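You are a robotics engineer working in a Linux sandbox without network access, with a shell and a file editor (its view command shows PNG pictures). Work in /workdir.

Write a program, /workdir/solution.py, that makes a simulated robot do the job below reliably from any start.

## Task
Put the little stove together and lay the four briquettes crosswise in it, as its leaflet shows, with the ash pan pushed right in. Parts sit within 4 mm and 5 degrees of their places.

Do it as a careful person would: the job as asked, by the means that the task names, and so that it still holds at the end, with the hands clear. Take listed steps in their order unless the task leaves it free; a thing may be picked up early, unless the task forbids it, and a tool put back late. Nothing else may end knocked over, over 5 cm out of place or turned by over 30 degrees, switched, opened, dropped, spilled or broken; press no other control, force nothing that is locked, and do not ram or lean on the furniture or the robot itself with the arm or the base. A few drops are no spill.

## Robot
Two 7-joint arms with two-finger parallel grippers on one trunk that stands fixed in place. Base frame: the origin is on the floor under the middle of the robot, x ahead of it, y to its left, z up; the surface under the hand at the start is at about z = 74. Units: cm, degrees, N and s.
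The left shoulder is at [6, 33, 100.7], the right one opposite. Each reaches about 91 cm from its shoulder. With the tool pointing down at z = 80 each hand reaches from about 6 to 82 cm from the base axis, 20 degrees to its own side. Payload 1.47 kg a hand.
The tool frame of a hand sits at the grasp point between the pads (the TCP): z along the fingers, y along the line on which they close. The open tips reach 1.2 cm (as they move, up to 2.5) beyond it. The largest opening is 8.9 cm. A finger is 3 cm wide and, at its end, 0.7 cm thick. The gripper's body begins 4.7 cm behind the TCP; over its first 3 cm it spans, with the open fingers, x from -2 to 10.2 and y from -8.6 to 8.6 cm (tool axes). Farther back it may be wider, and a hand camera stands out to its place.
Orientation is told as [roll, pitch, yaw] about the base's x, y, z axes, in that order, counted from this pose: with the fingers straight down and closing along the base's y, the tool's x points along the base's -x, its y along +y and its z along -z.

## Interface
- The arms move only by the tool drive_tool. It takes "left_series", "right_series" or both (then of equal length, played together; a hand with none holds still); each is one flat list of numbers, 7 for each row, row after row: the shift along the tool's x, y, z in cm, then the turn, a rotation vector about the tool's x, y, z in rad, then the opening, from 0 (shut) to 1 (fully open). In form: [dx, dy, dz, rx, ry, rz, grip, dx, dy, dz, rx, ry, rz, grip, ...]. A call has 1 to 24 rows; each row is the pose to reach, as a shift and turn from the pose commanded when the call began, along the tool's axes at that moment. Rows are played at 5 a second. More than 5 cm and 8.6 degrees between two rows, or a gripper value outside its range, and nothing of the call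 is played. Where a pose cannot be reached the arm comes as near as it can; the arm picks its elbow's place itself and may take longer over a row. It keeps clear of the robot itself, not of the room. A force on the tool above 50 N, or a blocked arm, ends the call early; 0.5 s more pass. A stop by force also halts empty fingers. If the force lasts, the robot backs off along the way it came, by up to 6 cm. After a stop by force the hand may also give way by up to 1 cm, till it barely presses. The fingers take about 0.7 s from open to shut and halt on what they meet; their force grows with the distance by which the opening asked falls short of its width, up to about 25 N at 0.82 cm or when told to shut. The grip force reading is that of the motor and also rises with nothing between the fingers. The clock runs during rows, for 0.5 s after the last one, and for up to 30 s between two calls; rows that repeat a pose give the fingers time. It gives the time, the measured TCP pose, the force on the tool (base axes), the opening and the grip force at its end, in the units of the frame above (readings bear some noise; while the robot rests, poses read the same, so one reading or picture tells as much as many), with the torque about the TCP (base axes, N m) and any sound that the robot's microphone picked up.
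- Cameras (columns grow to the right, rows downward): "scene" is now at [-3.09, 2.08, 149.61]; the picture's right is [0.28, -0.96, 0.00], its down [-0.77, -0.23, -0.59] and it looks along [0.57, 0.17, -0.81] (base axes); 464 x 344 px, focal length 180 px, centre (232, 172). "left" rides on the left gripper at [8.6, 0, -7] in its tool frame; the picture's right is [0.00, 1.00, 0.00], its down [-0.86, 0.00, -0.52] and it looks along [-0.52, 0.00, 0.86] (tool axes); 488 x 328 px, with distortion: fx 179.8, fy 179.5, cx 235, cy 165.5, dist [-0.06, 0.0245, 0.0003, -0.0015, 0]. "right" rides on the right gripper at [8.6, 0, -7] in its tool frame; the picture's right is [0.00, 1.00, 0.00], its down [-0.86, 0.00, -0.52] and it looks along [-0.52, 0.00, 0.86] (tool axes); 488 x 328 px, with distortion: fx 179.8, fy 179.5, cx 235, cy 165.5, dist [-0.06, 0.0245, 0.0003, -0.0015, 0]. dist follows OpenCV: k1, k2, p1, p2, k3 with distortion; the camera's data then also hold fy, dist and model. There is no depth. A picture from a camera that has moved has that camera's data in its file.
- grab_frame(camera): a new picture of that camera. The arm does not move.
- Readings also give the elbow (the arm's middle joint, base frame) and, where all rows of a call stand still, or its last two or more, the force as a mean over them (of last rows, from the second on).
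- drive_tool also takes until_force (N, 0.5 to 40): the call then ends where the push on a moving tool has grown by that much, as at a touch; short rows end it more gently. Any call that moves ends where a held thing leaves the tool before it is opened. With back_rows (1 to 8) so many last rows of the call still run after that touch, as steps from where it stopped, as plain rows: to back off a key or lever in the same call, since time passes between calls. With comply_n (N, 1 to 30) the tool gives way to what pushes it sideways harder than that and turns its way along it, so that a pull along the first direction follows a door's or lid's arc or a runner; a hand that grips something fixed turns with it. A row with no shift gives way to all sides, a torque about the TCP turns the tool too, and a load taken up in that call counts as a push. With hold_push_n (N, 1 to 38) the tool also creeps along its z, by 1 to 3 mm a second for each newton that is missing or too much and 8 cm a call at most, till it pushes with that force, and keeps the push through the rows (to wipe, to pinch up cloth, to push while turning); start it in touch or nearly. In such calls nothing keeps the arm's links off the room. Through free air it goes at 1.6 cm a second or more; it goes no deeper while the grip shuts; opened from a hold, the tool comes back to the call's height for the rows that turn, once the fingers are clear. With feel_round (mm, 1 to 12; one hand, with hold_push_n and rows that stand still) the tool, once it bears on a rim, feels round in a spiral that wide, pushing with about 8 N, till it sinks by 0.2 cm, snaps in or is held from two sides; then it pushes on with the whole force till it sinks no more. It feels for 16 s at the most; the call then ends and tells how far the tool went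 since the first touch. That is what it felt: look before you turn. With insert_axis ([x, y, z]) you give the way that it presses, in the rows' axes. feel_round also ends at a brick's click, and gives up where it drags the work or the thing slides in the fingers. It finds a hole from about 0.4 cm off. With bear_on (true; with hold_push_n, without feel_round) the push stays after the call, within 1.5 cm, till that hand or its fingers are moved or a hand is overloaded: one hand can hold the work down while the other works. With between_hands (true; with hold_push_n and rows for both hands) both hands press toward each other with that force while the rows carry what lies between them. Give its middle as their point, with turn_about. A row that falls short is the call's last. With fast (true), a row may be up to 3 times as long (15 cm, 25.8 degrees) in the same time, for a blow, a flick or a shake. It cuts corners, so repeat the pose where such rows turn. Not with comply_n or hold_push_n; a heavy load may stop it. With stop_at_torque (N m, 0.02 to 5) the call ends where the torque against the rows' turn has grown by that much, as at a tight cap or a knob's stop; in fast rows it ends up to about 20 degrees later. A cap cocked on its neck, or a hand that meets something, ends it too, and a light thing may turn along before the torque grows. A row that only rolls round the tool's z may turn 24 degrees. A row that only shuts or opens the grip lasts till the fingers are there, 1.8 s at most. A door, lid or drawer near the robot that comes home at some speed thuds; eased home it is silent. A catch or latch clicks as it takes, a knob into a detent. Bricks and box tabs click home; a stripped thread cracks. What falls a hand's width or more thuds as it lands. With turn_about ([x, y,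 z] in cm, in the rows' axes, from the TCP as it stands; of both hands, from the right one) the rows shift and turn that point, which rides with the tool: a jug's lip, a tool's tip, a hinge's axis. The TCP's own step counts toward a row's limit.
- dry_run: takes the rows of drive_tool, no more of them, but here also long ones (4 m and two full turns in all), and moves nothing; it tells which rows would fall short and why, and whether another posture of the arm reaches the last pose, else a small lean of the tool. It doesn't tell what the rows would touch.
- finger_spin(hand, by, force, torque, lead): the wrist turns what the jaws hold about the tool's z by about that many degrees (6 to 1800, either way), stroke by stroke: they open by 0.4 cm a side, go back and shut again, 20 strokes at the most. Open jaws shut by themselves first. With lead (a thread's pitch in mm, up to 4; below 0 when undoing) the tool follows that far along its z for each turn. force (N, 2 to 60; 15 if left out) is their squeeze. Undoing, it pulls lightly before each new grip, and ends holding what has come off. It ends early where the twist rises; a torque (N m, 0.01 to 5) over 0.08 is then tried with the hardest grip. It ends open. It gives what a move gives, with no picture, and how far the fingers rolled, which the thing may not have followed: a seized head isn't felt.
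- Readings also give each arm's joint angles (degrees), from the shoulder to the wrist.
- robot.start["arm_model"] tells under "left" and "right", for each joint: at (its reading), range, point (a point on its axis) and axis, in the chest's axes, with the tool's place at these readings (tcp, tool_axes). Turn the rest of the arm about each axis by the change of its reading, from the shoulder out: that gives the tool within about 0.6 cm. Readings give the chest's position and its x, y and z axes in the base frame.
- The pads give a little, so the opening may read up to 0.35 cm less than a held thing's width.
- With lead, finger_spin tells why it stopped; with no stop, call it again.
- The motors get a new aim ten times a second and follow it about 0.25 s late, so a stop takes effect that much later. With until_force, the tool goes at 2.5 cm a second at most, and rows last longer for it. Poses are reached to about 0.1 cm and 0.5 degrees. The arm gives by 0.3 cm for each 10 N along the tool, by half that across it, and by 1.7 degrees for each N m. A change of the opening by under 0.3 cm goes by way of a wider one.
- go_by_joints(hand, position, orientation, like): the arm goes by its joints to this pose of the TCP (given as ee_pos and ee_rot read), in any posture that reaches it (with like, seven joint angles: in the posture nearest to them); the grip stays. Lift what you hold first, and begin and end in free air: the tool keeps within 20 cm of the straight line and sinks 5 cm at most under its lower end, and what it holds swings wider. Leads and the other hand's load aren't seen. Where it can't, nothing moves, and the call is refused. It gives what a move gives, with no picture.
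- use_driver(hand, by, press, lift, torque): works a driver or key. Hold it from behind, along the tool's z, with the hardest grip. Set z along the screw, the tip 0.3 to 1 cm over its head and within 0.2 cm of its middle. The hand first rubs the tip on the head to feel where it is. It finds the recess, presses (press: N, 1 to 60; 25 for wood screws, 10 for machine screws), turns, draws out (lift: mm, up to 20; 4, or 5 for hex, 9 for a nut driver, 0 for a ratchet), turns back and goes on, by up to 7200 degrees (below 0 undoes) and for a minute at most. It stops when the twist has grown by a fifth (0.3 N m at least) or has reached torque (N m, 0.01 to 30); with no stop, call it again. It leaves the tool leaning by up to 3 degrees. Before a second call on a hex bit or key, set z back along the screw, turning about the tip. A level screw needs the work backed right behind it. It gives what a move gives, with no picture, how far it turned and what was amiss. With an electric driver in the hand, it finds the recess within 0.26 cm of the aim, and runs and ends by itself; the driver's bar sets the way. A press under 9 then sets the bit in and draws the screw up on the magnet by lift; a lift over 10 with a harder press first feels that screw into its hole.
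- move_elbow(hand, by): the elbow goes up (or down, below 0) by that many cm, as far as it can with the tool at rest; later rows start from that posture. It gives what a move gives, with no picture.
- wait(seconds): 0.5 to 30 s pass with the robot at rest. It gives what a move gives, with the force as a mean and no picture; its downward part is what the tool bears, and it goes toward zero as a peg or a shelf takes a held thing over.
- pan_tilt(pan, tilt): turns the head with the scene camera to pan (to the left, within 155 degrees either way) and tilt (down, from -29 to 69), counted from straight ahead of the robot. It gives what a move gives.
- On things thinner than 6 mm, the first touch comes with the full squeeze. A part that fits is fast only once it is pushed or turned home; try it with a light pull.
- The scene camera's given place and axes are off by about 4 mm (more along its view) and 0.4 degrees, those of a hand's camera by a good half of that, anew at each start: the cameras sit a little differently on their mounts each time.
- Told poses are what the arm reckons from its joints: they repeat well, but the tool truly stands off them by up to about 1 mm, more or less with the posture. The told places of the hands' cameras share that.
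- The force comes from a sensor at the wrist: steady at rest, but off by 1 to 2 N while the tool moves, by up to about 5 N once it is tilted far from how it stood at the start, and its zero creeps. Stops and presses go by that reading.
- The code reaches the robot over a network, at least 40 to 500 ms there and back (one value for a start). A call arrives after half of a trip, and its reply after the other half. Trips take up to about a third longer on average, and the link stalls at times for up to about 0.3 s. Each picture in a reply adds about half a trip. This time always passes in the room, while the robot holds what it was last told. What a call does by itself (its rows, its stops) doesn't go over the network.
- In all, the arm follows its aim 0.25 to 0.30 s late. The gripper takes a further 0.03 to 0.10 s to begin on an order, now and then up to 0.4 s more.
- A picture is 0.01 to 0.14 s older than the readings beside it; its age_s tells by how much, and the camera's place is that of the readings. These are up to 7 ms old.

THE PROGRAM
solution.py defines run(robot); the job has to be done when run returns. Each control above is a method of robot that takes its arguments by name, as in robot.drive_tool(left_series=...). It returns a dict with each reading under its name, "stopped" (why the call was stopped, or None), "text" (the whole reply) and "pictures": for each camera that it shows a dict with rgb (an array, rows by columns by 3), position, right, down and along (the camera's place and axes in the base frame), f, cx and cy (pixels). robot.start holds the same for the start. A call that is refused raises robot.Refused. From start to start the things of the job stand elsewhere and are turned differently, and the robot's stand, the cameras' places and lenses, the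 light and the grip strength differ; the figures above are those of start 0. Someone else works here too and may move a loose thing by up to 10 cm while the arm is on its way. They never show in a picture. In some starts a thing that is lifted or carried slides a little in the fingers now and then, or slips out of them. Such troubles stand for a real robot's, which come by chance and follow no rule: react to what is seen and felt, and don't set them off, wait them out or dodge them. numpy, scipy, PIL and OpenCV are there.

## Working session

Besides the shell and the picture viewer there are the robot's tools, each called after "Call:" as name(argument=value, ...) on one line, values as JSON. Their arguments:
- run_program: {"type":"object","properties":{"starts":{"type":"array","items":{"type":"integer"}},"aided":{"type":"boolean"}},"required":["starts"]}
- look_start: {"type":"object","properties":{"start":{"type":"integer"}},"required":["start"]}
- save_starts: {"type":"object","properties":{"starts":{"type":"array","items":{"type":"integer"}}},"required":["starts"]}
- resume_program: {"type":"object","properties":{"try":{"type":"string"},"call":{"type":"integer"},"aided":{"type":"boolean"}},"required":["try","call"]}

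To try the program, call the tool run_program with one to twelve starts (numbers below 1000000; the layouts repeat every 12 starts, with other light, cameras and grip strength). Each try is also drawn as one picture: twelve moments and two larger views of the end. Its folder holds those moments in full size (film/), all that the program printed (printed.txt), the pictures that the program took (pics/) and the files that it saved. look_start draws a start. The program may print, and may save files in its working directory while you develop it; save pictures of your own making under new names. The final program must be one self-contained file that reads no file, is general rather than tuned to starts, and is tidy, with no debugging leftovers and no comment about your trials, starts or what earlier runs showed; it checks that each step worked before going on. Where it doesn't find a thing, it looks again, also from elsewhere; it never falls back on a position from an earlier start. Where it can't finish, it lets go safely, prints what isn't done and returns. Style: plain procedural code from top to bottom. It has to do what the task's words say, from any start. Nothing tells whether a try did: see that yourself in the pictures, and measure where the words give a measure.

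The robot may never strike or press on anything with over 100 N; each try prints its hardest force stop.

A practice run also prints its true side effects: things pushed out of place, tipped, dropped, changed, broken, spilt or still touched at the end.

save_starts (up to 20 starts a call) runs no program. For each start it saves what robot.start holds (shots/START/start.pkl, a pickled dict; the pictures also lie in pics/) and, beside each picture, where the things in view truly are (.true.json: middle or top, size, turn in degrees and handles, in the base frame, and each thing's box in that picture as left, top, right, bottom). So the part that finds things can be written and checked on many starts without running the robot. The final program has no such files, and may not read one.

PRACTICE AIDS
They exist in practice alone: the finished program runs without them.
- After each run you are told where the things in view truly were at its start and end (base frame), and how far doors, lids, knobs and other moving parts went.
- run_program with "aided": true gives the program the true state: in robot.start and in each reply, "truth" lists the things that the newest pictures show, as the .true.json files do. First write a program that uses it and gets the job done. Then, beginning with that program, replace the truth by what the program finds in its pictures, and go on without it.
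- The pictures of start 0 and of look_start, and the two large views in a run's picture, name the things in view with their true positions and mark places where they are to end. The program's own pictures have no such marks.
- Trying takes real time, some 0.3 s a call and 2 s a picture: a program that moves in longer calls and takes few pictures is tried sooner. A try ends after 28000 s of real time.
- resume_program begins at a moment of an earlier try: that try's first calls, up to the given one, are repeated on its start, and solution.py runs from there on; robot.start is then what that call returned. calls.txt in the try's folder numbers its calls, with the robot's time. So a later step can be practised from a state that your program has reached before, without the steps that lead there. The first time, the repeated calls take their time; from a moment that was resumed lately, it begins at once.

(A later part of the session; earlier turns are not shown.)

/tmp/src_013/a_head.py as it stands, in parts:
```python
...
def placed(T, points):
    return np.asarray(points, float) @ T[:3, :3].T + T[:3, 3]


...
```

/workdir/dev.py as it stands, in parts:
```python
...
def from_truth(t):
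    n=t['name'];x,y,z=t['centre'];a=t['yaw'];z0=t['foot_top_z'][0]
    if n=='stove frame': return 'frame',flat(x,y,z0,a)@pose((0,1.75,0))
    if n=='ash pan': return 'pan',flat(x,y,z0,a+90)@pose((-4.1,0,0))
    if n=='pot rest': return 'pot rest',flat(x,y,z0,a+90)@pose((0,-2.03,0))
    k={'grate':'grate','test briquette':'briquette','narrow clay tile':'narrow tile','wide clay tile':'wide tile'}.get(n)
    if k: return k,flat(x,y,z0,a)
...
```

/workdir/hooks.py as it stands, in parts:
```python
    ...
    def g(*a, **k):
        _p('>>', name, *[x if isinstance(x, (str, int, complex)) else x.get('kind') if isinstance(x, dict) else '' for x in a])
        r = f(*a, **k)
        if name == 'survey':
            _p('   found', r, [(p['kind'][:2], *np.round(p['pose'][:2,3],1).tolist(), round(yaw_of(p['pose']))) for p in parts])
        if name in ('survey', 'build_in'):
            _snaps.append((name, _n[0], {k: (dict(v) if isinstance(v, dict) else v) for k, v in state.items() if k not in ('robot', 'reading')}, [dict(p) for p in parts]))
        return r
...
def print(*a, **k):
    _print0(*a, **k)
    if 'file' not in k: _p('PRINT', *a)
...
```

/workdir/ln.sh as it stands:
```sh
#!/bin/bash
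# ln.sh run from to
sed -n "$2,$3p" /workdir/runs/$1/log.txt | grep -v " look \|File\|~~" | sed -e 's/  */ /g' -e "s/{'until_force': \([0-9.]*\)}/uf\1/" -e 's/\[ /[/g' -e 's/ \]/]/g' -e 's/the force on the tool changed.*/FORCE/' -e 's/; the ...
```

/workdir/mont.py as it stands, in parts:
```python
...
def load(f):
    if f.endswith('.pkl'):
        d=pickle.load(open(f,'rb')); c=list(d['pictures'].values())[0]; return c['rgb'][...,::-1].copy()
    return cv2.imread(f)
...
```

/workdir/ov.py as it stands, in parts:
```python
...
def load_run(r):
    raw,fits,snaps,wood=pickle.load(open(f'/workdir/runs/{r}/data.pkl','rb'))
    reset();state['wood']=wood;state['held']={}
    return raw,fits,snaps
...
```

```bash
cd /workdir && ./ln.sh 014_start11 130 185 | cut -c1-170; ./ln.sh 014_start11 355 362; for s in 0 1 2 3 4 5 6 7 8 9 10 11; do echo $s $(grep ">> pull_frame\|>> slide_in\|>> set_aside" runs/013_start$s/log.txt | awk '{print $3}'); done
```

```text
 219.5 >> pull_frame (7.3+6.5j) (-18.83555361263683+5.04697137949916j)
 222.3 #89 l 4 [59.37 20.29 93.87] [-0.2 -0.3 131.9] F [0.4 0.3 -0.4] op 2.19 
 225.4 #90 l 12 [66.24 3.22 93.94] [-0.2 0. -137.7] F [0.3 0.1 -0.2] op 5.0 
 225.4 fit22 frame frame share 0.91 moved [-0.06 -0.07 -0.08] [0.05 0.03 0.02] ERR [-0.13 -0.1 -0.02] 0.1 tilt 0.1/0
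 230.2 #92 l 9 uf6 [66.21 3.13 85.44] [-0.2 -0.1 -138.] F [0.3 0.4 0.2] op 5.0 
 232.0 #93 l 3 [66.19 3.11 85.47] [0.1 0.2 -137.9] F [-0.6 0.5 0.8] op 2.6 
 236.7 #94 l 20 [48.03 7.74 85.56] [-0.1 1. 158.4] F [9.1 3. 0.] op 2.72 
 236.7 >> release left 
 238.7 #95 l 3 [48. 7.74 85.57] [-0.1 1.1 158.4] F [0.5 0.1 -0.1] op 4.96 
 240.3 #96 l 4 [47.56 7.35 89.96] [0. 0.1 157.4] F [0.4 0.3 -0.1] op 4.96 
 240.3 >> survey
 241.4 #97 l 2 [47.6 7.31 93.89] [0. 0.1 157.4] F [0.4 0.2 -0.1] op 4.96 
 244.0 #98 l 9 [40.36 30.46 100.34] [0. 20.4 107.5] F [0.2 -0.3 -0.1] op 8.84 
 247.7 #100 l 13 [62.41 33.79 100.43] [0.1 20. -179.3] F [0.7 -0.2 0.] op 8.84 
 250.1 #102 l 7 [57.4 5.6 100.52] [0.2 20.2 -143.1] F [0.9 0.1 0.3] op 8.84 
 253.6 #104 l 12 [35.97 55.02 106.02] [0.1 -0.3 -144.3] F [0.5 0.2 -0.3] op 8.84 
 255.3 #105 go_by l 0 {'position': [36, 55, 106]} [36.03 54.98 106.] [0. 0.1 -144.1] F [0.3 0.2 0.2] op 8.84 
 259.7 #106 r 18 [41.06 -24.64 100.41] [-0.3 19.8 -98.7] F [0.8 -1.3 0.3] op 8.87 
 263.4 #108 r 13 [62.29 -28.46 100.48] [0. 20.2 -175.5] F [0.7 -0.5 0.2] op 8.87 
 265.8 #110 r 7 [57.1 -0. 100.44] [0.2 20. 148.2] F [0.2 -0.1 0.2] op 8.87 
 265.8 found None [('fr', 56.4, 11.9, 162), ('pa', 58.9, 19.4, -109), ('gr', 53.0, 40.6, 176), ('na', 69.7, 38.5, 91), ('na', 66.3, 38.4, 92), ('wi', 73.1, 38.6, 92), ('w
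 265.8 >> pull_frame (-7.3+6.5j) (-3.0000000000000027-5.19615242270663j)
 278.9 #112 r 13 [36.02 -54.94 106.02] [0. 0. 144.1] F [0.2 -0.2 0.6] op 8.87 
 281.2 #113 go_by r 0 {'position': [36, -55, 106]} [35.99 -54.96 106.02] [-0.1 0. 144.1] F [-0.1 -0.4 0.4] op 8.87 
 284.7 #114 l 13 [60.44 3.59 93.87] [0. -0.3 161.6] F [0.5 -0.3 0.1] op 4.96 
 284.7 fit23 frame frame share 0.87 moved [-0.04 -0.09 0.04] [-0.06 -0.01 0.19] ERR [-0.12 -0.2 0.02] -0.2 tilt 0.1/0
 289.3 #116 l 9 uf6 [60.54 3.8 85.46] [0. -0.3 161.7] F [0.3 0.4 -0.1] op 4.96 
 291.1 #117 l 3 [60.51 3.64 85.54] [0. 0.1 161.6] F [-1.2 -2.1 0.] op 2.6 
 293.2 #118 l 7 [58.12 -0.38 85.45] [-0.5 -0.3 144.5] F [2.7 8.3 1.2] op 2.64 
 293.2 >> release left 
 295.2 #119 l 3 [58.12 -0.38 85.45] [-0.6 -0.3 144.7] F [0.3 0.4 -0.4] op 5.0 
 296.5 #120 l 3 [57.68 -1.18 90.03] [0.1 0.2 143.5] F [0.4 0.3 -0.4] op 5.0 
 296.5 >> survey
 297.6 #121 l 2 [57.61 -1.18 93.86] [0. 0.2 143.5] F [0.4 0.1 -0.5] op 5.0 
 299.9 #122 l 8 [40.08 30.39 100.56] [-0.4 20.2 107.5] F [0.7 0. 0.3] op 8.87 
 303.6 #124 l 13 [62.28 33.88 100.44] [0. 19.9 -179.2] F [0.7 -0.2 -0.2] op 8.87 
 306.8 #126 l 7 [57.41 5.65 100.33] [0. 20. -143.1] F [-0.2 0. -0.5] op 8.87 
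 310.4 #128 l 12 [35.95 55.12 106.1] [-0.3 0. -144.1] F [0.4 0.1 -0.3] op 8.87 
 312.3 #129 go_by l 0 {'position': [36, 55, 106]} [36.04 54.97 105.99] [-0.2 0. -144.1] F [0.5 0.1 0.] op 8.87 
 316.6 #130 r 18 [41.1 -24.6 100.46] [0. 19.9 -98.5] F [0.8 -1.4 0.4] op 8.87 
 320.3 #132 r 13 [62.36 -28.48 100.47] [0. 19.9 -175.5] F [0.5 -0.5 0.9] op 8.87 
 323.0 #134 r 7 [57.09 -0.05 100.42] [-0.2 19.8 148.1] F [0.3 -0.4 0.3] op 8.87 
 534.9 fit62 find_again briquette share 0.92 moved [0.04 -0. -0.26] [0.3 0.52 -0.33] ERR [0.19 0.05 -0.28] -0.0 tilt 0.6/0
 534.9 fit63 find_again briquette share 0.92 moved [-0. 0.02 -0.01] [0.03 -0.01 0.14] ERR [0.19 0.07 -0.29] 0.1 tilt 0.6/0
 534.9 fit64 find_again briquette share 0.81 moved [-0. 0.11 0.19] [0.55 1.22 -0.44] ERR [-0.01 0.18 0.52] -0.3 tilt 1.4/20
 534.9 fit65 find_again briquette share 0.82 moved [-0. -0. -0.] [0.05 0.09 -0.12] ERR [-0.01 0.18 0.52] -0.4 tilt 1.5/20
 534.9 >> check_stove 
 534.9 fit66 placed pan share 0.65 moved [-0.23 -0.09 0.12] [-0.2 -0.41 0.41] ERR [-0.18 -0.02 0.02] 0.5 tilt 0.1/0
 534.9 off_place 0 pan 0.35 0.2
 534.9 fit67 placed briquette share 0.76 moved [0.05 -0.02 0.02] [0. 0.01 0.19] ERR [-0.18 0.1 -0.02] -0.1 tilt 0.1/0
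0 slide_in pull_frame
1 slide_in pull_frame
2 slide_in pull_frame
3 slide_in pull_frame
4 slide_in pull_frame
5 pull_frame slide_in pull_frame pull_frame
6 pull_frame set_aside slide_in pull_frame
7 slide_in
8 slide_in pull_frame
9 pull_frame pull_frame slide_in set_aside pull_frame
10 slide_in pull_frame
11 pull_frame slide_in pull_frame pull_frame pull_frame
```

```bash
cd /workdir && cat t15.py; python t15.py 013_start{0,1,2,3,4,5,6,7,8,9,10,11} 014_start{3,6,11} 2>&1 | tail -50; grep -n "slipped\|left the tool" runs/01*/log.txt | cut -c1-230
```

```text
# true grip over time for each held episode
from ov import *
np.set_printoptions(precision=2,suppress=True,linewidth=200)
NAME={'frame':'stove frame','pan':'ash pan','pot rest':'pot rest','grate':'grate','briquette':'test briquette','narrow tile':'narrow clay tile','wide tile':'wide clay tile'}
for r in sys.argv[1:]:
    raw,fits,snaps=load_run(r)
    ep=[];prev=None
    for i,f in enumerate(fits):
        if f['who']=='measure_loose': prev=None
        if f['who']!='measure_held': continue
        vid=f['ids'][-1];h,pic,op,L=raw[vid]
        told=pose(pic['position']);told[:3,:3]=np.array([pic['right'],pic['down'],pic['along']]).T
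        tool=told@inv(CAMERA)
        c=[t for t in L if t['name']==NAME[f['kind']]]
        if not c: continue
        t=min(c,key=lambda t:norm(np.array(t['centre'])-placed(f['R'],bounds(f['kind'])[0].mean(0))))
        p=placed(inv(tool),t['centre'])
        if prev is None: ep.append((f['kind'],[]));prev=1
        if not ep[-1][1] or ep[-1][1][-1][0]!=vid: ep[-1][1].append((vid,p,t['tilt']))
    for k,e in ep:
        P=np.array([x[1] for x in e]);d=np.ptp(P,axis=0)
        if d.max()>0.22 or max(x[2] for x in e)>1: print(r,k,d,[(x[0],(x[1]-P[0]).round(1).tolist(),x[2]) for x in e][:9])
013_start0 wide tile [0.07 0.1  0.02] [(81, [0.0, 0.0, 0.0], 4), (82, [-0.0, 0.1, 0.0], 0), (83, [-0.0, 0.1, -0.0], 0), (84, [0.0, 0.0, 0.0], 1)]
013_start0 wide tile [0.06 0.04 0.04] [(89, [0.0, 0.0, 0.0], 10), (90, [0.1, -0.0, 0.0], 1), (91, [0.0, -0.0, -0.0], 1)]
013_start1 briquette [0.22 0.06 0.05] [(41, [0.0, 0.0, 0.0], 2), (42, [-0.2, 0.0, -0.0], 1), (43, [-0.2, 0.1, -0.0], 1)]
013_start1 narrow tile [0.27 0.1  0.07] [(65, [0.0, 0.0, 0.0], 0), (66, [0.3, -0.1, -0.0], 0), (67, [0.3, -0.1, 0.0], 0), (68, [0.2, -0.1, 0.1], 0)]
013_start1 narrow tile [0.29 0.07 0.07] [(73, [0.0, 0.0, 0.0], 0), (74, [0.3, -0.0, -0.1], 0), (75, [0.3, -0.1, -0.0], 0)]
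013_start1 wide tile [0.14 0.12 0.09] [(89, [0.0, 0.0, 0.0], 8), (90, [0.0, -0.1, 0.1], 1), (91, [0.1, -0.1, 0.1], 1)]
013_start2 briquette [0.02 0.08 0.06] [(43, [0.0, 0.0, 0.0], 4), (44, [-0.0, 0.1, 0.1], 1), (45, [-0.0, 0.0, 0.0], 0)]
013_start3 briquette [0.16 0.13 0.11] [(48, [0.0, 0.0, 0.0], 0), (49, [-0.2, 0.1, 0.0], 2), (50, [-0.1, 0.1, 0.0], 2), (51, [-0.1, 0.1, 0.1], 2)]
013_start4 pan [0.23 0.06 0.11] [(18, [0.0, 0.0, 0.0], 0), (19, [-0.1, 0.0, 0.0], 0), (20, [-0.2, 0.0, 0.0], 0), (21, [-0.2, 0.1, 0.1], 0), (22, [-0.2, 0.1, 0.1], 0)]
013_start4 wide tile [0.12 0.05 0.08] [(80, [0.0, 0.0, 0.0], 5), (81, [-0.1, 0.0, -0.1], 1), (82, [-0.1, 0.0, -0.1], 1), (83, [-0.1, 0.1, -0.0], 1)]
013_start4 wide tile [0.16 0.16 0.09] [(88, [0.0, 0.0, 0.0], 9), (89, [-0.0, 0.2, -0.0], 0), (90, [-0.0, 0.1, -0.0], 0), (91, [-0.1, 0.1, 0.0], 0), (92, [0.0, 0.1, -0.1], 0), (94, [0.1, 0.0, -0.0], 10)]
013_start4 wide tile [0.01 0.08 0.06] [(103, [0.0, 0.0, 0.0], 9), (104, [-0.0, 0.1, -0.0], 0), (105, [-0.0, 0.1, -0.1], 0)]
013_start5 briquette [0.05 0.07 0.06] [(65, [0.0, 0.0, 0.0], 1), (66, [-0.0, 0.1, -0.0], 2), (67, [-0.1, -0.0, 0.1], 2)]
013_start5 narrow tile [0.23 0.08 0.09] [(90, [0.0, 0.0, 0.0], 0), (91, [0.2, 0.1, -0.0], 1), (92, [0.2, 0.1, 0.1], 1)]
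013_start5 wide tile [0.12 0.1  0.03] [(97, [0.0, 0.0, 0.0], 4), (98, [0.1, -0.1, 0.0], 0), (99, [0.1, -0.1, 0.0], 0)]
013_start5 wide tile [0.08 0.1  0.04] [(104, [0.0, 0.0, 0.0], 11), (105, [0.1, -0.1, 0.0], 0), (106, [0.1, -0.1, 0.0], 0), (107, [0.1, -0.1, 0.0], 1)]
013_start6 briquette [0.03 0.07 0.04] [(59, [0.0, 0.0, 0.0], 2), (60, [0.0, -0.0, 0.0], 0), (61, [0.0, -0.1, 0.0], 1)]
013_start6 narrow tile [0.14 0.17 0.12] [(83, [0.0, 0.0, 0.0], 0), (84, [0.0, -0.1, -0.1], 0), (85, [-0.0, -0.1, -0.0], 0), (86, [0.0, -0.1, -0.0], 2), (87, [0.0, -0.2, -0.1], 2), (88, [0.1, -0.1, -0.0], 2), (89, [0.0, -0.1, -0.0], 2), (90, [-0.0, -0.1, 0.0], 2), (91, [0.0, -0.2, -0.0], 2)]
013_start6 narrow tile [0.05 0.22 0.11] [(115, [0.0, 0.0, 0.0], 0), (116, [-0.0, -0.2, -0.1], 0), (117, [-0.0, -0.1, -0.0], 0), (118, [-0.1, -0.1, -0.1], 0), (119, [-0.0, -0.2, -0.1], 0)]
013_start6 wide tile [0.04 0.12 0.04] [(133, [0.0, 0.0, 0.0], 4), (134, [-0.0, -0.1, -0.0], 0), (135, [-0.0, -0.1, -0.0], 0)]
013_start6 wide tile [0.07 0.17 0.03] [(140, [0.0, 0.0, 0.0], 11), (141, [-0.0, 0.2, -0.0], 0), (142, [-0.0, 0.1, -0.0], 0), (143, [-0.1, 0.2, -0.0], 0)]
013_start7 briquette [0.03 0.08 0.06] [(40, [0.0, 0.0, 0.0], 1), (41, [-0.0, -0.0, 0.1], 2), (42, [0.0, -0.1, -0.0], 2)]
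013_start7 narrow tile [0.09 0.04 0.24] [(69, [0.0, 0.0, 0.0], 0), (70, [0.1, 0.0, 0.2], 0), (71, [0.1, 0.0, 0.2], 0)]
013_start7 wide tile [0.03 0.14 0.02] [(76, [0.0, 0.0, 0.0], 4), (77, [0.0, 0.1, 0.0], 0), (78, [0.0, 0.1, 0.0], 0)]
013_start7 wide tile [0.08 0.05 0.04] [(83, [0.0, 0.0, 0.0], 11), (84, [0.1, 0.0, -0.0], 0), (85, [0.0, 0.0, -0.0], 0), (86, [0.1, 0.0, -0.0], 0)]
013_start7 pot rest [0.24 0.1  0.05] [(107, [0.0, 0.0, 0.0], 0), (108, [-0.2, 0.1, 0.0], 0), (109, [-0.2, 0.1, 0.1], 0)]
013_start8 wide tile [0.08 0.1  0.06] [(79, [0.0, 0.0, 0.0], 6), (80, [-0.1, 0.1, 0.0], 0), (81, [-0.1, 0.1, 0.1], 1), (82, [-0.1, 0.1, 0.0], 0), (83, [-0.1, 0.0, 0.0], 1)]
013_start8 wide tile [0.21 0.08 0.08] [(88, [0.0, 0.0, 0.0], 11), (89, [-0.1, 0.0, -0.0], 1), (90, [-0.1, 0.0, -0.1], 1), (91, [-0.2, 0.0, -0.1], 1), (92, [-0.1, -0.0, -0.1], 0)]
013_start9 narrow tile [0.26 0.21 0.03] [(91, [0.0, 0.0, 0.0], 0), (92, [0.2, -0.2, 0.0], 0), (93, [0.3, -0.1, 0.0], 0)]
013_start9 narrow tile [0.08 0.13 0.09] [(98, [0.0, 0.0, 0.0], 2), (99, [0.1, -0.1, 0.0], 1), (100, [0.0, -0.1, 0.0], 0), (101, [0.1, -0.1, 0.0], 0), (102, [0.0, -0.1, 0.1], 2), (103, [0.0, -0.1, 0.0], 0), (104, [0.1, -0.1, -0.0], 0)]
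013_start9 wide tile [0.02 0.1  0.08] [(109, [0.0, 0.0, 0.0], 6), (110, [-0.0, -0.1, 0.1], 0), (111, [-0.0, -0.1, 0.0], 0)]
013_start9 wide tile [0.03 0.11 0.08] [(116, [0.0, 0.0, 0.0], 12), (117, [0.0, -0.1, 0.1], 1), (118, [0.0, -0.1, 0.1], 1), (119, [0.0, -0.1, 0.1], 1), (120, [0.0, -0.1, 0.1], 1)]
013_start10 briquette [0.1  0.05 0.09] [(42, [0.0, 0.0, 0.0], 1), (43, [0.1, -0.1, 0.1], 2), (44, [0.1, -0.0, 0.1], 0)]
013_start10 briquette [0.03 0.06 0.09] [(48, [0.0, 0.0, 0.0], 1), (49, [0.0, 0.1, 0.0], 1), (50, [0.0, 0.1, 0.1], 2)]
013_start10 wide tile [0.04 0.17 0.07] [(81, [0.0, 0.0, 0.0], 6), (82, [0.0, -0.1, 0.0], 1), (83, [-0.0, -0.2, 0.0], 0), (84, [0.0, -0.1, 0.1], 0)]
013_start10 wide tile [0.12 0.17 0.08] [(89, [0.0, 0.0, 0.0], 10), (90, [0.1, -0.2, -0.0], 1), (91, [0.1, -0.1, -0.1], 1), (92, [0.1, -0.2, -0.0], 1)]
013_start11 briquette [0.11 0.04 0.47] [(88, [0.0, 0.0, 0.0], 1), (89, [0.0, -0.0, -0.1], 1), (90, [0.0, 0.0, -0.0], 1), (91, [-0.1, -0.0, 0.4], 7)]
013_start11 briquette [0.09 0.04 0.04] [(106, [0.0, 0.0, 0.0], 3), (107, [0.1, -0.0, 0.0], 3), (108, [-0.0, -0.0, 0.0], 5)]
013_start11 narrow tile [0.24 0.09 0.06] [(120, [0.0, 0.0, 0.0], 0), (121, [-0.2, -0.1, 0.0], 1), (122, [-0.2, -0.1, 0.0], 0), (123, [-0.2, -0.1, 0.0], 0), (124, [-0.2, -0.1, 0.1], 0), (125, [-0.2, -0.1, -0.0], 0)]
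013_start11 wide tile [0.25 0.2  0.4 ] [(130, [0.0, 0.0, 0.0], 2), (131, [0.0, 0.1, -0.1], 0), (132, [0.1, 0.2, 0.0], 0), (133, [0.1, 0.2, -0.1], 0), (135, [-0.1, -0.0, 0.3], 4)]
014_start3 briquette [0.12 0.06 0.11] [(49, [0.0, 0.0, 0.0], 3), (50, [0.1, 0.1, 0.1], 7), (51, [-0.0, 0.0, 0.1], 7)]
014_start11 briquette [0.07 0.02 0.02] [(62, [0.0, 0.0, 0.0], 5), (63, [-0.1, -0.0, -0.0], 5)]
014_start11 briquette [0.02 0.01 0.04] [(79, [0.0, 0.0, 0.0], 19), (80, [0.0, 0.0, -0.0], 19)]
014_start11 briquette [0.07 0.01 0.02] [(96, [0.0, 0.0, 0.0], 30), (97, [0.1, -0.0, -0.0], 30)]
runs/010_start7/log.txt:100: 170.4 #72 drive l 13  [49.46 -3.14 95.19] [  -0.2    0.5 -178.2] F [-0.1 -0.1  0. ] T [ 0.02 -0.01  0.  ] op 0.0 J [-6 95 41] stopped in row 13 (left hand): the held thing left the tool; the commanded 
runs/010_start7/log.txt:123:<run_path>.Trouble: the left hand was stopped: stopped in row 13 (left hand): the held thing left the tool; the commanded pose is now the measured one
runs/010_start7/log.txt:125: 170.4 PRINT <run_path>.Trouble: the left hand was stopped: stopped in row 13 (left hand): the held thing left the tool; the commanded pose is now the measured one
runs/013_start11/log.txt:226: 401.4 #167 drive l 5  [52.86 40.47 94.73] [  0.   -0.1 176.2] F [ 0.4 -0.1 -0.1] T [0.02 0.07 0.02] op 0.0 J [  4 118 -13] stopped in row 5 (left hand): the held thing left the tool; the commanded pos
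runs/013_start11/log.txt:227: 401.4 PRINT TROUBLE grate the left hand was stopped: stopped in row 5 (left hand): the held thing left the tool; the commanded pose is now the measured one
runs/014_start11/log.txt:789: 962.4 #451 drive r 5  [ 58.1  -15.84  79.55] [ -0.4   0.2 -88.4] F [ 0.4 -0.3  0.9] T [0.06 0.06 0.01] op 0.0 J [ 35 108 -57] stopped in row 5 (right hand): the held thing left the tool; the commanded
runs/014_start11/log.txt:790: 962.4 PRINT Looking again, as the pot rest slipped out of the fingers.
runs/014_start11/log.txt:792: 963.2 #452 drive r 5  [ 58.13 -15.84  79.62] [ -0.3   0.2 -88.4] F [0.8 0.  0.8] T [0.02 0.12 0.  ] op 0.0 J [ 35 108 -57] stopped in row 1 (right hand): the held thing left the tool; the commanded po
runs/014_start11/log.txt:793: 963.2 PRINT Looking again, as the right hand was stopped: stopped in row 1 (right hand): the held thing left the tool; the commanded pose is now the measured one.
runs/014_start3/log.txt:548: 576.4 #299 drive r 5  [ 56.16 -17.48  93.72] [ -0.4   0.1 108.4] F [-0.1  0.   1. ] T [-0.03 -0.02  0.  ] op 0.0 J [ 35 107  95] stopped in row 5 (right hand): the held thing left the tool; the command
runs/014_start3/log.txt:549: 576.4 PRINT Looking again, as the pot rest slipped out of the fingers.
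```

```bash
cd /workdir && sed -n 778,793p runs/014_start11/log.txt | sed 's/  */ /g' | cut -c1-200; echo; sed -n 536,550p runs/014_start3/log.txt | sed 's/  */ /g' | cut -c1-200; echo; sed -n 216,227p runs/013_start11/log.txt | sed 's/  */ /g'| cut -c1-200; ls runs/014_start11 runs/014_start11/film | head -40
```

```text
 948.4 #445 look right view 145
 948.4 fit180 measure_loose pot rest share 0.93 moved [-0.09 0.02 0.02] [ 0. 0.01 -0.16] ERR [-0.04 -0.05 -0.01] -0.2 tilt 0.0/0 0.1s
 948.4 fit181 measure_loose pot rest share 0.92 moved [ 0. -0. 0.01] [ 0. 0.01 -0. ] ERR [-0.03 -0.05 -0. ] -0.2 tilt 0.0/0 0.1s
 954.6 #446 drive r 5 {'until_force': 8} [ 58.16 -15.9 81.17] [ 0.2 -0.2 -87.9] F [0.4 0.2 0.6] T [-0.02 0.07 0. ] op 3.55 J [ 36 108 -57] 
 954.6 #447 look right view 146
 954.6 fit182 measure_loose pot rest share 0.94 moved [ 0.01 0.01 -0.02] [ 0. -0.01 -0. ] ERR [-0.03 -0.04 -0.03] -0.2 tilt 0.0/0 0.1s
 954.6 fit183 measure_loose pot rest share 0.90 moved [ 0.01 0. -0.02] [-0. -0.01 -0.01] ERR [-0.02 -0.04 -0.05] -0.2 tilt 0.0/0 0.1s
 957.5 #448 drive r 6 {'until_force': 6} [ 58.11 -15.88 76.67] [ -0.4 -0.3 -88.4] F [0.4 0.3 0.7] T [-0.04 0.06 0. ] op 3.55 J [ 33 108 -55] 
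 959.3 #449 drive r 3 [ 58.11 -15.88 76.7 ] [ -0.3 0.2 -88.4] F [-0.1 0. 1.3] T [-0.29 0.06 -0.05] op 1.8 J [ 33 108 -55] 
 959.3 #450 look right view 147
 959.3 fit184 take pot rest share 0.83 moved [ 0.07 -0.02 0.01] [-0.31 0.11 -0.05] ERR [-0.06 -0.15 -0.02] -0.5 tilt 0.1/0 0.0s
 962.4 #451 drive r 5 [ 58.1 -15.84 79.55] [ -0.4 0.2 -88.4] F [ 0.4 -0.3 0.9] T [0.06 0.06 0.01] op 0.0 J [ 35 108 -57] stopped in row 5 (right hand): the held thing left the tool; the commanded pose
 962.4 PRINT Looking again, as the pot rest slipped out of the fingers.
 962.4 >> let_go
 963.2 #452 drive r 5 [ 58.13 -15.84 79.62] [ -0.3 0.2 -88.4] F [0.8 0. 0.8] T [0.02 0.12 0. ] op 0.0 J [ 35 108 -57] stopped in row 1 (right hand): the held thing left the tool; the commanded pose is
 963.2 PRINT Looking again, as the right hand was stopped: stopped in row 1 (right hand): the held thing left the tool; the commanded pose is now the measured one.

 562.3 fit134 measure_loose pot rest share 0.93 moved [ 0.01 0. -0.02] [-0. -0.01 0.14] ERR [-0.06 -0.19 0.04] -0.4 tilt 0.0/0 0.1s
 562.3 fit135 measure_loose pot rest share 0.92 moved [-0. -0. -0.01] [-0. -0.01 0.01] ERR [-0.07 -0.19 0.03] -0.4 tilt 0.0/0 0.1s
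 568.4 #293 drive r 5 {'until_force': 8} [ 56.1 -17.55 81.26] [ -0.1 0. 108.4] F [ 0.2 -0.2 0.8] T [0.02 0.01 0. ] op 3.61 J [ 30 115 101] 
 568.4 #294 look right view 96
 568.4 fit136 measure_loose pot rest share 0.94 moved [ 0.01 0.02 -0. ] [-0.01 0.01 -0.01] ERR [-0.06 -0.17 0.03] -0.4 tilt 0.0/0 0.1s
 568.4 fit137 measure_loose pot rest share 0.92 moved [0.01 0. 0.01] [-0.01 0.02 -0.01] ERR [-0.05 -0.17 0.04] -0.4 tilt 0.0/0 0.0s
 571.1 #295 drive r 6 {'until_force': 6} [ 56.15 -17.43 76.69] [ -0.1 0. 108.4] F [0.3 0. 1. ] T [-0.01 0.03 -0.01] op 3.61 J [ 27 115 104] 
 572.7 #296 drive r 3 [ 56.12 -17.48 76.67] [ -0.1 0. 108.4] F [ 0. -0.1 0.6] T [-0.2 -0.04 -0.02] op 1.8 J [ 27 115 104] 
 572.7 #297 look right view 97
 572.7 fit138 take pot rest share 0.89 moved [-0.02 0.01 0.01] [-0.1 0.21 -0.1 ] ERR [-0.04 -0.14 0.05] 0.3 tilt 0.2/0 0.0s
 574.5 #298 drive r 5 [ 56.13 -17.53 79.69] [ 0. 0. 108.4] F [ 0.1 -0.4 -2.2] T [ 0.02 0.04 -0.01] op 1.8 J [ 29 115 102] 
 574.5 >> lower_in right 
 576.4 #299 drive r 5 [ 56.16 -17.48 93.72] [ -0.4 0.1 108.4] F [-0.1 0. 1. ] T [-0.03 -0.02 0. ] op 0.0 J [ 35 107 95] stopped in row 5 (right hand): the held thing left the tool; the commanded pose 
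 576.4 PRINT Looking again, as the pot rest slipped out of the fingers.
 576.4 >> let_go

 385.5 #161 look left view 56
 385.5 fit27 measure_loose grate share 0.92 moved [0.03 0.15 0. ] [-0. 0. 0.04] ERR [0.07 0.1 0.05] -0.1 tilt 0.0/0 0.3s
 385.5 fit28 measure_loose grate share 0.92 moved [-0. 0. 0.] [-0. 0. -0.] ERR [0.07 0.1 0.05] -0.1 tilt 0.0/0 0.3s
 392.1 #162 drive l 5 {'until_force': 8} [52.95 40.46 81.72] [ 0. -0.1 175.7] F [0.3 0.1 0.1] T [-0.02 0.05 0.02] op 2.99 J [ 4 126 -12] 
 392.1 #163 look left view 57
 392.1 fit29 measure_loose grate share 0.94 moved [0.01 0.01 0.03] [-0.01 0.02 0.14] ERR [0.05 0.09 0.08] 0.0 tilt 0.0/0 0.5s
 392.1 fit30 measure_loose grate share 0.95 moved [0.01 0.01 0. ] [-0.01 0.01 0.05] ERR [0.05 0.08 0.08] 0.0 tilt 0.0/0 0.2s
 395.7 #164 drive l 5 {'until_force': 6} [52.91 40.43 77.21] [ 0. -0.1 176.2] F [ 0.5 -0.1 -0.2] T [0.01 0.07 0.02] op 2.99 J [ 4 127 -11] 
 397.4 #165 drive l 3 [52.93 40.44 77.24] [ 0. 0. 176.2] F [-2.6 -0.1 6. ] T [0.07 0.28 0.04] op 0.8 J [ 4 128 -11] 
 399.4 #166 drive l 5 [52.87 40.44 80.24] [ 0. -0.1 176.2] F [ 0.7 0. -5.2] T [0. 0.11 0.01] op 0.8 J [ 4 127 -12] 
 401.4 #167 drive l 5 [52.86 40.47 94.73] [ 0. -0.1 176.2] F [ 0.4 -0.1 -0.1] T [0.02 0.07 0.02] op 0.0 J [ 4 118 -13] stopped in row 5 (left hand): the held thing left the tool; the commanded pose is
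 401.4 PRINT TROUBLE grate the left hand was stopped: stopped in row 5 (left hand): the held thing left the tool; the commanded pose is now the measured one
runs/014_start11:
calls.txt
data.pkl
film
film.png
log.txt
pics
printed.txt
solution.py

runs/014_start11/film:
00_0s.png
01_49s.png
02_90s.png
03_152s.png
04_230s.png
05_334s.png
06_420s.png
07_588s.png
08_815s.png
09_1007s.png
10_1176s.png
11_1350s.png
```

```bash
cd /workdir && grep -n ">> build_in\|PRINT" runs/014_start11/log.txt | head -12; ./ln.sh 014_start11 296 335 | cut -c1-170; python - <<'E'
import json
for t in json.load(open('/workdir/shots/0/pics/000_scene.true.json'))['things']: print({k:v for k,v in t.items() if k!='box'})
E
```

```text
75: 154.8 >> build_in 0
187: 323.0 >> build_in 1
234: 376.4 >> build_in 2
277: 426.1 >> build_in 3
320: 478.9 PRINT Looking again, as the briquette does not sit right.
366: 534.9 >> build_in 3
403: 575.9 PRINT Looking again, as the briquette does not sit right.
449: 634.3 >> build_in 3
486: 677.1 >> build_in 4
527: 715.9 >> build_in 5
565: 747.9 >> build_in 6
609: 792.6 >> build_in 7
 460.7 fit52 take briquette share 0.77 moved [-0.03 -0.01 0.04] [-0.06 0.12 0.19] ERR [0.08 0.08 0.02] -0.9 tilt 0.2/0
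 462.8 #192 l 5 [72.36 -1.49 80.8] [7.9 9.7 -170.7] F [0.3 0. -0.9] op 3.55 
 462.8 >> lower_in left 
 464.7 #193 l 5 [72.39 -1.5 95.54] [10.4 12.7 -170.3] F [0.6 -0.2 -1.3] op 3.49 
 466.9 #194 l 7 [57.6 11.17 95.25] [8.4 10. 149.] F [0.1 -0.2 -0.6] op 3.49 
 466.9 fit53 held briquette share 0.78 moved [0.06 0. -0.] [0. -0.01 -0.01] ERR [0.05 0.09 0.28] -0.5 tilt 0.3/5
 466.9 fit54 frame frame share 0.77 moved [0. -0.07 0.06] [-0.04 -0.01 -0.14] ERR [-0.13 -0.13 0.01] 0.2 tilt 0.1/0
 466.9 >> line_up left False
 472.5 #196 l 12 uf6 [57.61 11.25 83.96] [8.4 9.9 148.4] F [0.2 -0.3 -0.9] op 3.49 
 472.5 fit55 held briquette share 0.64 moved [0.04 -0.01 -0.04] [-0.01 -0.01 0.02] ERR [0.1 0.06 0.25] 0.0 tilt 0.3/5
 472.5 fit56 frame frame share 0.93 moved [0.06 0.06 0.02] [0. -0.12 0.1] ERR [-0.07 -0.06 0.03] 0.3 tilt 0.0/0
 472.5 misfit 0.03 [0.02 0. -0.08] [-0.2 -0.16 -0.25]
 474.0 #198 l 1 uf3 [57.63 11.24 84.] [8.4 9.9 148.4] F [0.5 0. -0.6] op 3.49 
 475.8 #199 l 6 uf3 [57.67 11.2 83.12] [8.4 9.9 148.4] F [0.5 0. 0.5] op 3.49 stopped in row 6 (left hand): FORCE
 475.8 >> release left 
 477.3 #200 l 3 [57.67 11.21 83.12] [8.4 9.9 148.4] F [0.3 0. 0.1] op 4.2 
 478.9 #201 l 4 [57.99 11.82 87.53] [8.4 9.9 148.4] F [0.2 -0.3 -0.2] op 4.2 
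 478.9 fit57 frame frame share 0.94 moved [-0.02 -0.02 0.] [-0.01 -0.03 0.04] ERR [-0.09 -0.09 0.03] 0.3 tilt 0.0/0
 478.9 fit58 placed briquette share 0.70 moved [0. 0.44 0.01] [-0. 0.04 -0.16] ERR [-0.01 0.08 0.33] 0.1 tilt 0.1/20
 478.9 off_place 3 briquette 0.42 0.2
 478.9 PRINT Looking again, as the briquette does not sit right.
 478.9 >> let_go
 480.7 #203 l 3 [57.98 11.8 94.48] [8.4 9.9 148.5] F [0.2 -0.1 0.] op 4.2 
 483.6 #204 l 11 [35.71 54.93 106.11] [-0.1 0.3 -143.7] F [0.5 0.4 0.2] op 4.2 
 484.9 #205 go_by l 0 {'position': [36, 55, 106]} [35.97 55.02 105.96] [-0.1 0.2 -143.8] F [-0.1 0.1 0.3] op 4.2 
 484.9 >> survey
 489.3 #206 l 17 [40.33 30.44 100.45] [0.1 20.1 107.7] F [0.2 -0.3 -0.1] op 8.84 
 493.1 #208 l 13 [62.33 33.87 100.48] [0.1 20.1 -179.2] F [0.4 -0.4 -0.5] op 8.84 
 495.6 #210 l 7 [57.35 5.55 100.4] [0. 20. -143.4] F [0.4 -0.3 -0.4] op 8.84 
 499.1 #212 l 12 [35.9 55.08 106.07] [0.1 0. -144.2] F [0.7 0.1 0.1] op 8.84 
 500.5 #213 go_by l 0 {'position': [36, 55, 106]} [36.02 55. 106.02] [0. 0. -144.1] F [-0.1 0. 0.3] op 8.84 
 504.9 #214 r 18 [41.1 -24.64 100.45] [0.5 19.9 -98.4] F [0.9 -0.9 0.1] op 8.87 
{'name': 'stove frame', 'centre': [67.8, -1.0, 81.5], 'size': [17.2, 19.1, 15.1], 'yaw': -95.0, 'tilt': 0, 'foot_top_z': [74.0, 89.1]}
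{'name': 'ash pan', 'centre': [43.0, 5.4, 75.8], 'size': [12.4, 17.7, 3.6], 'yaw': -88.0, 'tilt': 0, 'foot_top_z': [74.0, 77.6]}
{'name': 'grate', 'centre': [53.6, 32.6, 74.8], 'size': [13.7, 10.1, 1.7], 'yaw': 162.0, 'tilt': 0, 'foot_top_z': [74.0, 75.7]}
{'name': 'test briquette', 'centre': [74.2, -14.2, 75.7], 'size': [10.0, 3.5, 3.5], 'yaw': 6.0, 'tilt': 0, 'foot_top_z': [74.0, 77.5]}
{'name': 'test briquette', 'centre': [72.5, -20.2, 75.7], 'size': [10.0, 3.5, 3.5], 'yaw': -176.0, 'tilt': 0, 'foot_top_z': [74.0, 77.5]}
{'name': 'test briquette', 'centre': [72.0, -25.9, 75.7], 'size': [10.0, 3.5, 3.5], 'yaw': 0.0, 'tilt': 0, 'foot_top_z': [74.0, 77.5]}
{'name': 'test briquette', 'centre': [74.7, -32.4, 75.7], 'size': [10.0, 3.5, 3.5], 'yaw': -170.0, 'tilt': 0, 'foot_top_z': [74.0, 77.5]}
{'name': 'narrow clay tile', 'centre': [66.9, 29.5, 79.0], 'size': [12.0, 1.2, 8.5], 'yaw': -90.0, 'tilt': 0, 'foot_top_z': [74.8, 83.3]}
{'name': 'narrow clay tile', 'centre': [70.3, 29.5, 79.0], 'size': [12.0, 1.2, 8.5], 'yaw': -90.0, 'tilt': 0, 'foot_top_z': [74.8, 83.3]}
{'name': 'wide clay tile', 'centre': [73.7, 29.5, 79.0], 'size': [13.6, 1.2, 8.5], 'yaw': -90.0, 'tilt': 0, 'foot_top_z': [74.8, 83.3]}
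{'name': 'wide clay tile', 'centre': [77.1, 29.5, 79.0], 'size': [13.6, 1.2, 8.5], 'yaw': -90.0, 'tilt': 0, 'foot_top_z': [74.8, 83.3]}
{'name': 'pot rest', 'centre': [41.2, -17.4, 75.0], 'size': [5.9, 16.6, 2.0], 'yaw': -117.0, 'tilt': 0, 'foot_top_z': [74.0, 76.0]}
{'name': 'pot rest', 'centre': [61.8, -23.7, 75.0], 'size': [5.9, 16.6, 2.0], 'yaw': -176.0, 'tilt': 0, 'foot_top_z': [74.0, 76.0]}
{'name': 'press pipe', 'centre': [58.5, -40.5, 77.7], 'size': [4.1, 4.1, 7.5], 'yaw': -90.0, 'tilt': 0, 'foot_top_z': [74.0, 81.5]}
{'name': 'press pipe', 'centre': [66.5, -40.0, 77.7], 'size': [4.1, 4.1, 7.5], 'yaw': -90.0, 'tilt': 0, 'foot_top_z': [74.0, 81.5]}
{'name': 'address label', 'centre': [59.5, 75.5, 81.5], 'size': [7.6, 11.4, 0.0], 'yaw': -90.0, 'tilt': 0, 'foot_top_z': [81.4, 81.6]}
```

```bash
cd /workdir && cat > t22.py <<'E'
# true briquettes in the frame over time
from ov import *
np.set_printoptions(precision=2,suppress=True,linewidth=200)
raw,fits,snaps=load_run(sys.argv[1]);last=None
for i,x in enumerate(raw):
    L=x[3]
    F=[from_truth(t)[1] for t in L if t['name']=='stove frame']
    if F:
        o=[(placed(inv(F[0]),t['centre']).round(1).tolist(),t['tilt'],t['size'],round(t['foot_top_z'][1]-t['foot_top_z'][0],1)) for t in L if t['name']=='test briquette' and norm(placed(inv(F[0]),t['centre'])[:2])<5]
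        s=str(o)
        if s!=last and o: print(i,s)
        last=s
E
python t22.py 014_start11 | cut -c1-250; cat t19.py
```

```text
56 [([-0.1, 2.6, 19.2], 0, [10.0, 3.5, 3.5], 3.6)]
57 [([-0.0, 2.7, 7.8], 0, [10.0, 3.5, 3.5], 3.5)]
58 [([-0.1, 2.7, 6.7], 0, [10.0, 3.5, 3.5], 3.5)]
62 [([-0.1, -2.7, 18.9], 5, [10.0, 3.5, 3.5], 3.8), ([-0.1, 2.7, 6.7], 0, [10.0, 3.5, 3.5], 3.5)]
63 [([0.0, -2.7, 7.7], 5, [10.0, 3.5, 3.5], 3.8), ([-0.1, 2.7, 6.7], 0, [10.0, 3.5, 3.5], 3.5)]
64 [([-0.1, -3.1, 6.8], 20, [10.0, 3.5, 3.5], 4.4), ([-0.1, 2.7, 6.7], 0, [10.0, 3.5, 3.5], 3.5)]
78 [([-0.1, -3.1, 6.8], 19, [10.0, 3.5, 3.5], 4.4), ([-0.1, 2.7, 6.8], 0, [10.0, 3.5, 3.5], 3.4)]
79 [([-0.1, -2.7, 19.0], 19, [10.0, 3.5, 3.5], 4.6), ([-0.1, 2.7, 6.8], 0, [10.0, 3.5, 3.5], 3.4)]
80 [([-0.1, -2.7, 7.8], 19, [10.0, 3.5, 3.5], 4.6), ([-0.1, 2.7, 6.8], 0, [10.0, 3.5, 3.5], 3.4)]
81 [([-0.0, -3.0, 6.7], 30, [10.0, 3.5, 3.5], 4.7), ([-0.1, 2.7, 6.8], 0, [10.0, 3.5, 3.5], 3.4)]
96 [([0.0, -2.7, 19.0], 30, [10.0, 3.5, 3.5], 5.0), ([-0.1, 2.7, 6.8], 0, [10.0, 3.5, 3.5], 3.4)]
97 [([0.0, -2.7, 7.8], 30, [10.0, 3.5, 3.5], 5.0), ([-0.1, 2.7, 6.8], 0, [10.0, 3.5, 3.5], 3.4)]
98 [([0.0, -2.7, 6.8], 36, [10.0, 3.5, 3.5], 4.8), ([-0.1, 2.7, 6.8], 0, [10.0, 3.5, 3.5], 3.4)]
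102 [([0.0, -2.7, 6.8], 36, [10.0, 3.5, 3.5], 4.8), ([2.7, -0.0, 19.1], 1, [10.0, 3.5, 3.5], 3.6), ([-0.1, 2.7, 6.8], 0, [10.0, 3.5, 3.5], 3.4)]
103 [([0.0, -2.7, 6.8], 36, [10.0, 3.5, 3.5], 4.8), ([2.5, 0.1, 11.4], 0, [10.0, 3.5, 3.5], 3.5), ([-0.1, 2.7, 6.8], 0, [10.0, 3.5, 3.5], 3.4)]
104 [([0.0, -2.6, 6.7], 30, [10.0, 3.5, 3.5], 4.7), ([2.5, 0.0, 10.2], 0, [10.0, 3.5, 3.5], 3.5), ([-0.1, 2.7, 6.7], 0, [10.0, 3.5, 3.5], 3.5)]
108 [([0.0, -2.6, 6.7], 30, [10.0, 3.5, 3.5], 4.7), ([2.5, 0.0, 10.2], 0, [10.0, 3.5, 3.5], 3.5), ([-2.8, -0.1, 19.0], 0, [10.0, 3.5, 3.5], 3.5), ([-0.1, 2.7, 6.7], 0, [10.0, 3.5, 3.5], 3.5)]
109 [([0.0, -2.6, 6.7], 30, [10.0, 3.5, 3.5], 4.7), ([2.5, 0.0, 10.2], 0, [10.0, 3.5, 3.5], 3.5), ([-2.7, -0.0, 11.2], 0, [10.0, 3.5, 3.5], 3.5), ([-0.1, 2.7, 6.7], 0, [10.0, 3.5, 3.5], 3.5)]
110 [([0.0, -2.6, 6.7], 30, [10.0, 3.5, 3.5], 4.7), ([2.5, 0.0, 10.2], 0, [10.0, 3.5, 3.5], 3.5), ([-2.8, -0.1, 10.2], 0, [10.0, 3.5, 3.5], 3.5), ([-0.1, 2.7, 6.7], 0, [10.0, 3.5, 3.5], 3.5)]
import re,sys
for r in sys.argv[1:]:
    g=[];out=[];op=None;tl=None
    for l in open(f'runs/{r}/log.txt'):
        if '>> build_in' in l: g=[]
        m=re.search(r'grasp briquette \[.*\] ([\d.]+) (\w+) lean (\S+) x (\S+) across (\S+)',l)
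        if m: g.append((float(m[1]),m[3],m[5]))
        m=re.search(r'measure_held briquette.*tilt \S+/(\d+)',l)
        if m: tl=m[1]
        m=re.search(r'(build_in|measure_placed) briquette.*tilt \S+/(\d+)',l)
        if m and g: b=min(g);out.append(f'[{b[1]},{b[2]}]{tl}->{m[2]}');g=[]
    print(r,*out)
```

```bash
cd /workdir && python t19.py 013_start{0,1,2,3,4,5,6,7,8,9,10,11} 014_start{3,6,11}
```

```text
013_start0 [10,-4]1->0 [10,-8]1->0 [15,0]0->0 [20,0]0->0
013_start1 [15,8]1->0 [10,-8]0->0 [10,0]1->0 [10,0]0->0
013_start2 [10,8]0->0 [5,8]1->0 [15,0]1->0 [15,0]1->0
013_start3 [5,0]0->0 [10,8]2->0 [15,0]1->0
013_start4 [10,-4]0->0 [5,8]0->0 [10,0]0->0 [15,0]0->0
013_start5 [-0,0]1->0 [10,-8]2->0 [5,-8]1->0 [15,0]0->0
013_start6 [-0,4]1->0 [-0,8]1->0 [-0,0]1->0 [10,0]0->0
013_start7 [-0,-8]0->0 [10,8]2->0 [10,0]0->0 [10,0]0->0
013_start8 [10,8]1->0 [10,-4]1->0 [10,0]0->0 [10,0]1->0
013_start9 [-0,4]1->0 [-0,8]1->0 [10,0]1->0 [15,0]0->0
013_start10 [15,0]0->0 [15,-8]2->0 [15,0]0->0 [10,0]0->0
013_start11 [5,0]0->0 [10,8]1->0 [10,0]0->0 [20,-12]5->0
014_start3 [5,-4]1->0 [10,8]7->0 [15,0]0->0 [20,0]0->0
014_start6 [-0,8]0->0 [-0,8]0->0 [-0,0]1->0 [10,0]0->0
014_start11 [5,8]0->0 [10,8]5->20 [-0,8]19->30 [-0,8]30->36 [10,0]0->0 [10,0]0->0
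```

```bash
cd /workdir && cat > t23.py <<'E'
import re,sys
for r in sys.argv[1:]:
    L=open(f'runs/{r}/log.txt').read().split('\n');out=[];step=None;g=[]
    for i,l in enumerate(L):
        m=re.search(r'>> build_in (\d+)',l)
        if m: step=int(m[1]);g=[]
        m=re.search(r'grasp briquette \[.*\] ([\d.]+) (\w+) lean (\S+) x (\S+) across (\S+)',l)
        if m: g.append((float(m[1]),m[3],m[5]))
        m=re.search(r'misfit \S+ \[(.*?)\]',l)
        if m: mz=float(m[1].split()[2]);z0=z
        m=re.search(r'#\d+ drive \w \d+ (\{.*?\})? ?\[(.*?)\]',l)
        if m: z=float(m[2].split()[2])
        if '>> release' in l and step in (2,3,4,5) and g:
            out.append('%d[%s,%s]%.2f'%(step,*min(g)[1:],1.2+mz-(z0-z)));g=[]
    print(r,*out)
E
python t23.py 013_start{0,1,2,3,4,5,6,7,8,9,10,11} 014_start{3,6,11}
```

```text
013_start0
013_start1
013_start2
013_start3
013_start4
013_start5
013_start6
013_start7
013_start8
013_start9
013_start10
013_start11
014_start3 2[5,-4]0.03 3[10,8]0.27 4[15,0]0.15 5[20,0]0.11
014_start6 2[-0,8]0.09 3[-0,8]0.08 4[-0,0]0.08 5[10,0]0.05
014_start11 2[5,8]0.10 3[10,8]0.28 3[-0,8]0.21 3[-0,8]0.20 4[10,0]-0.01 5[10,0]0.15
```

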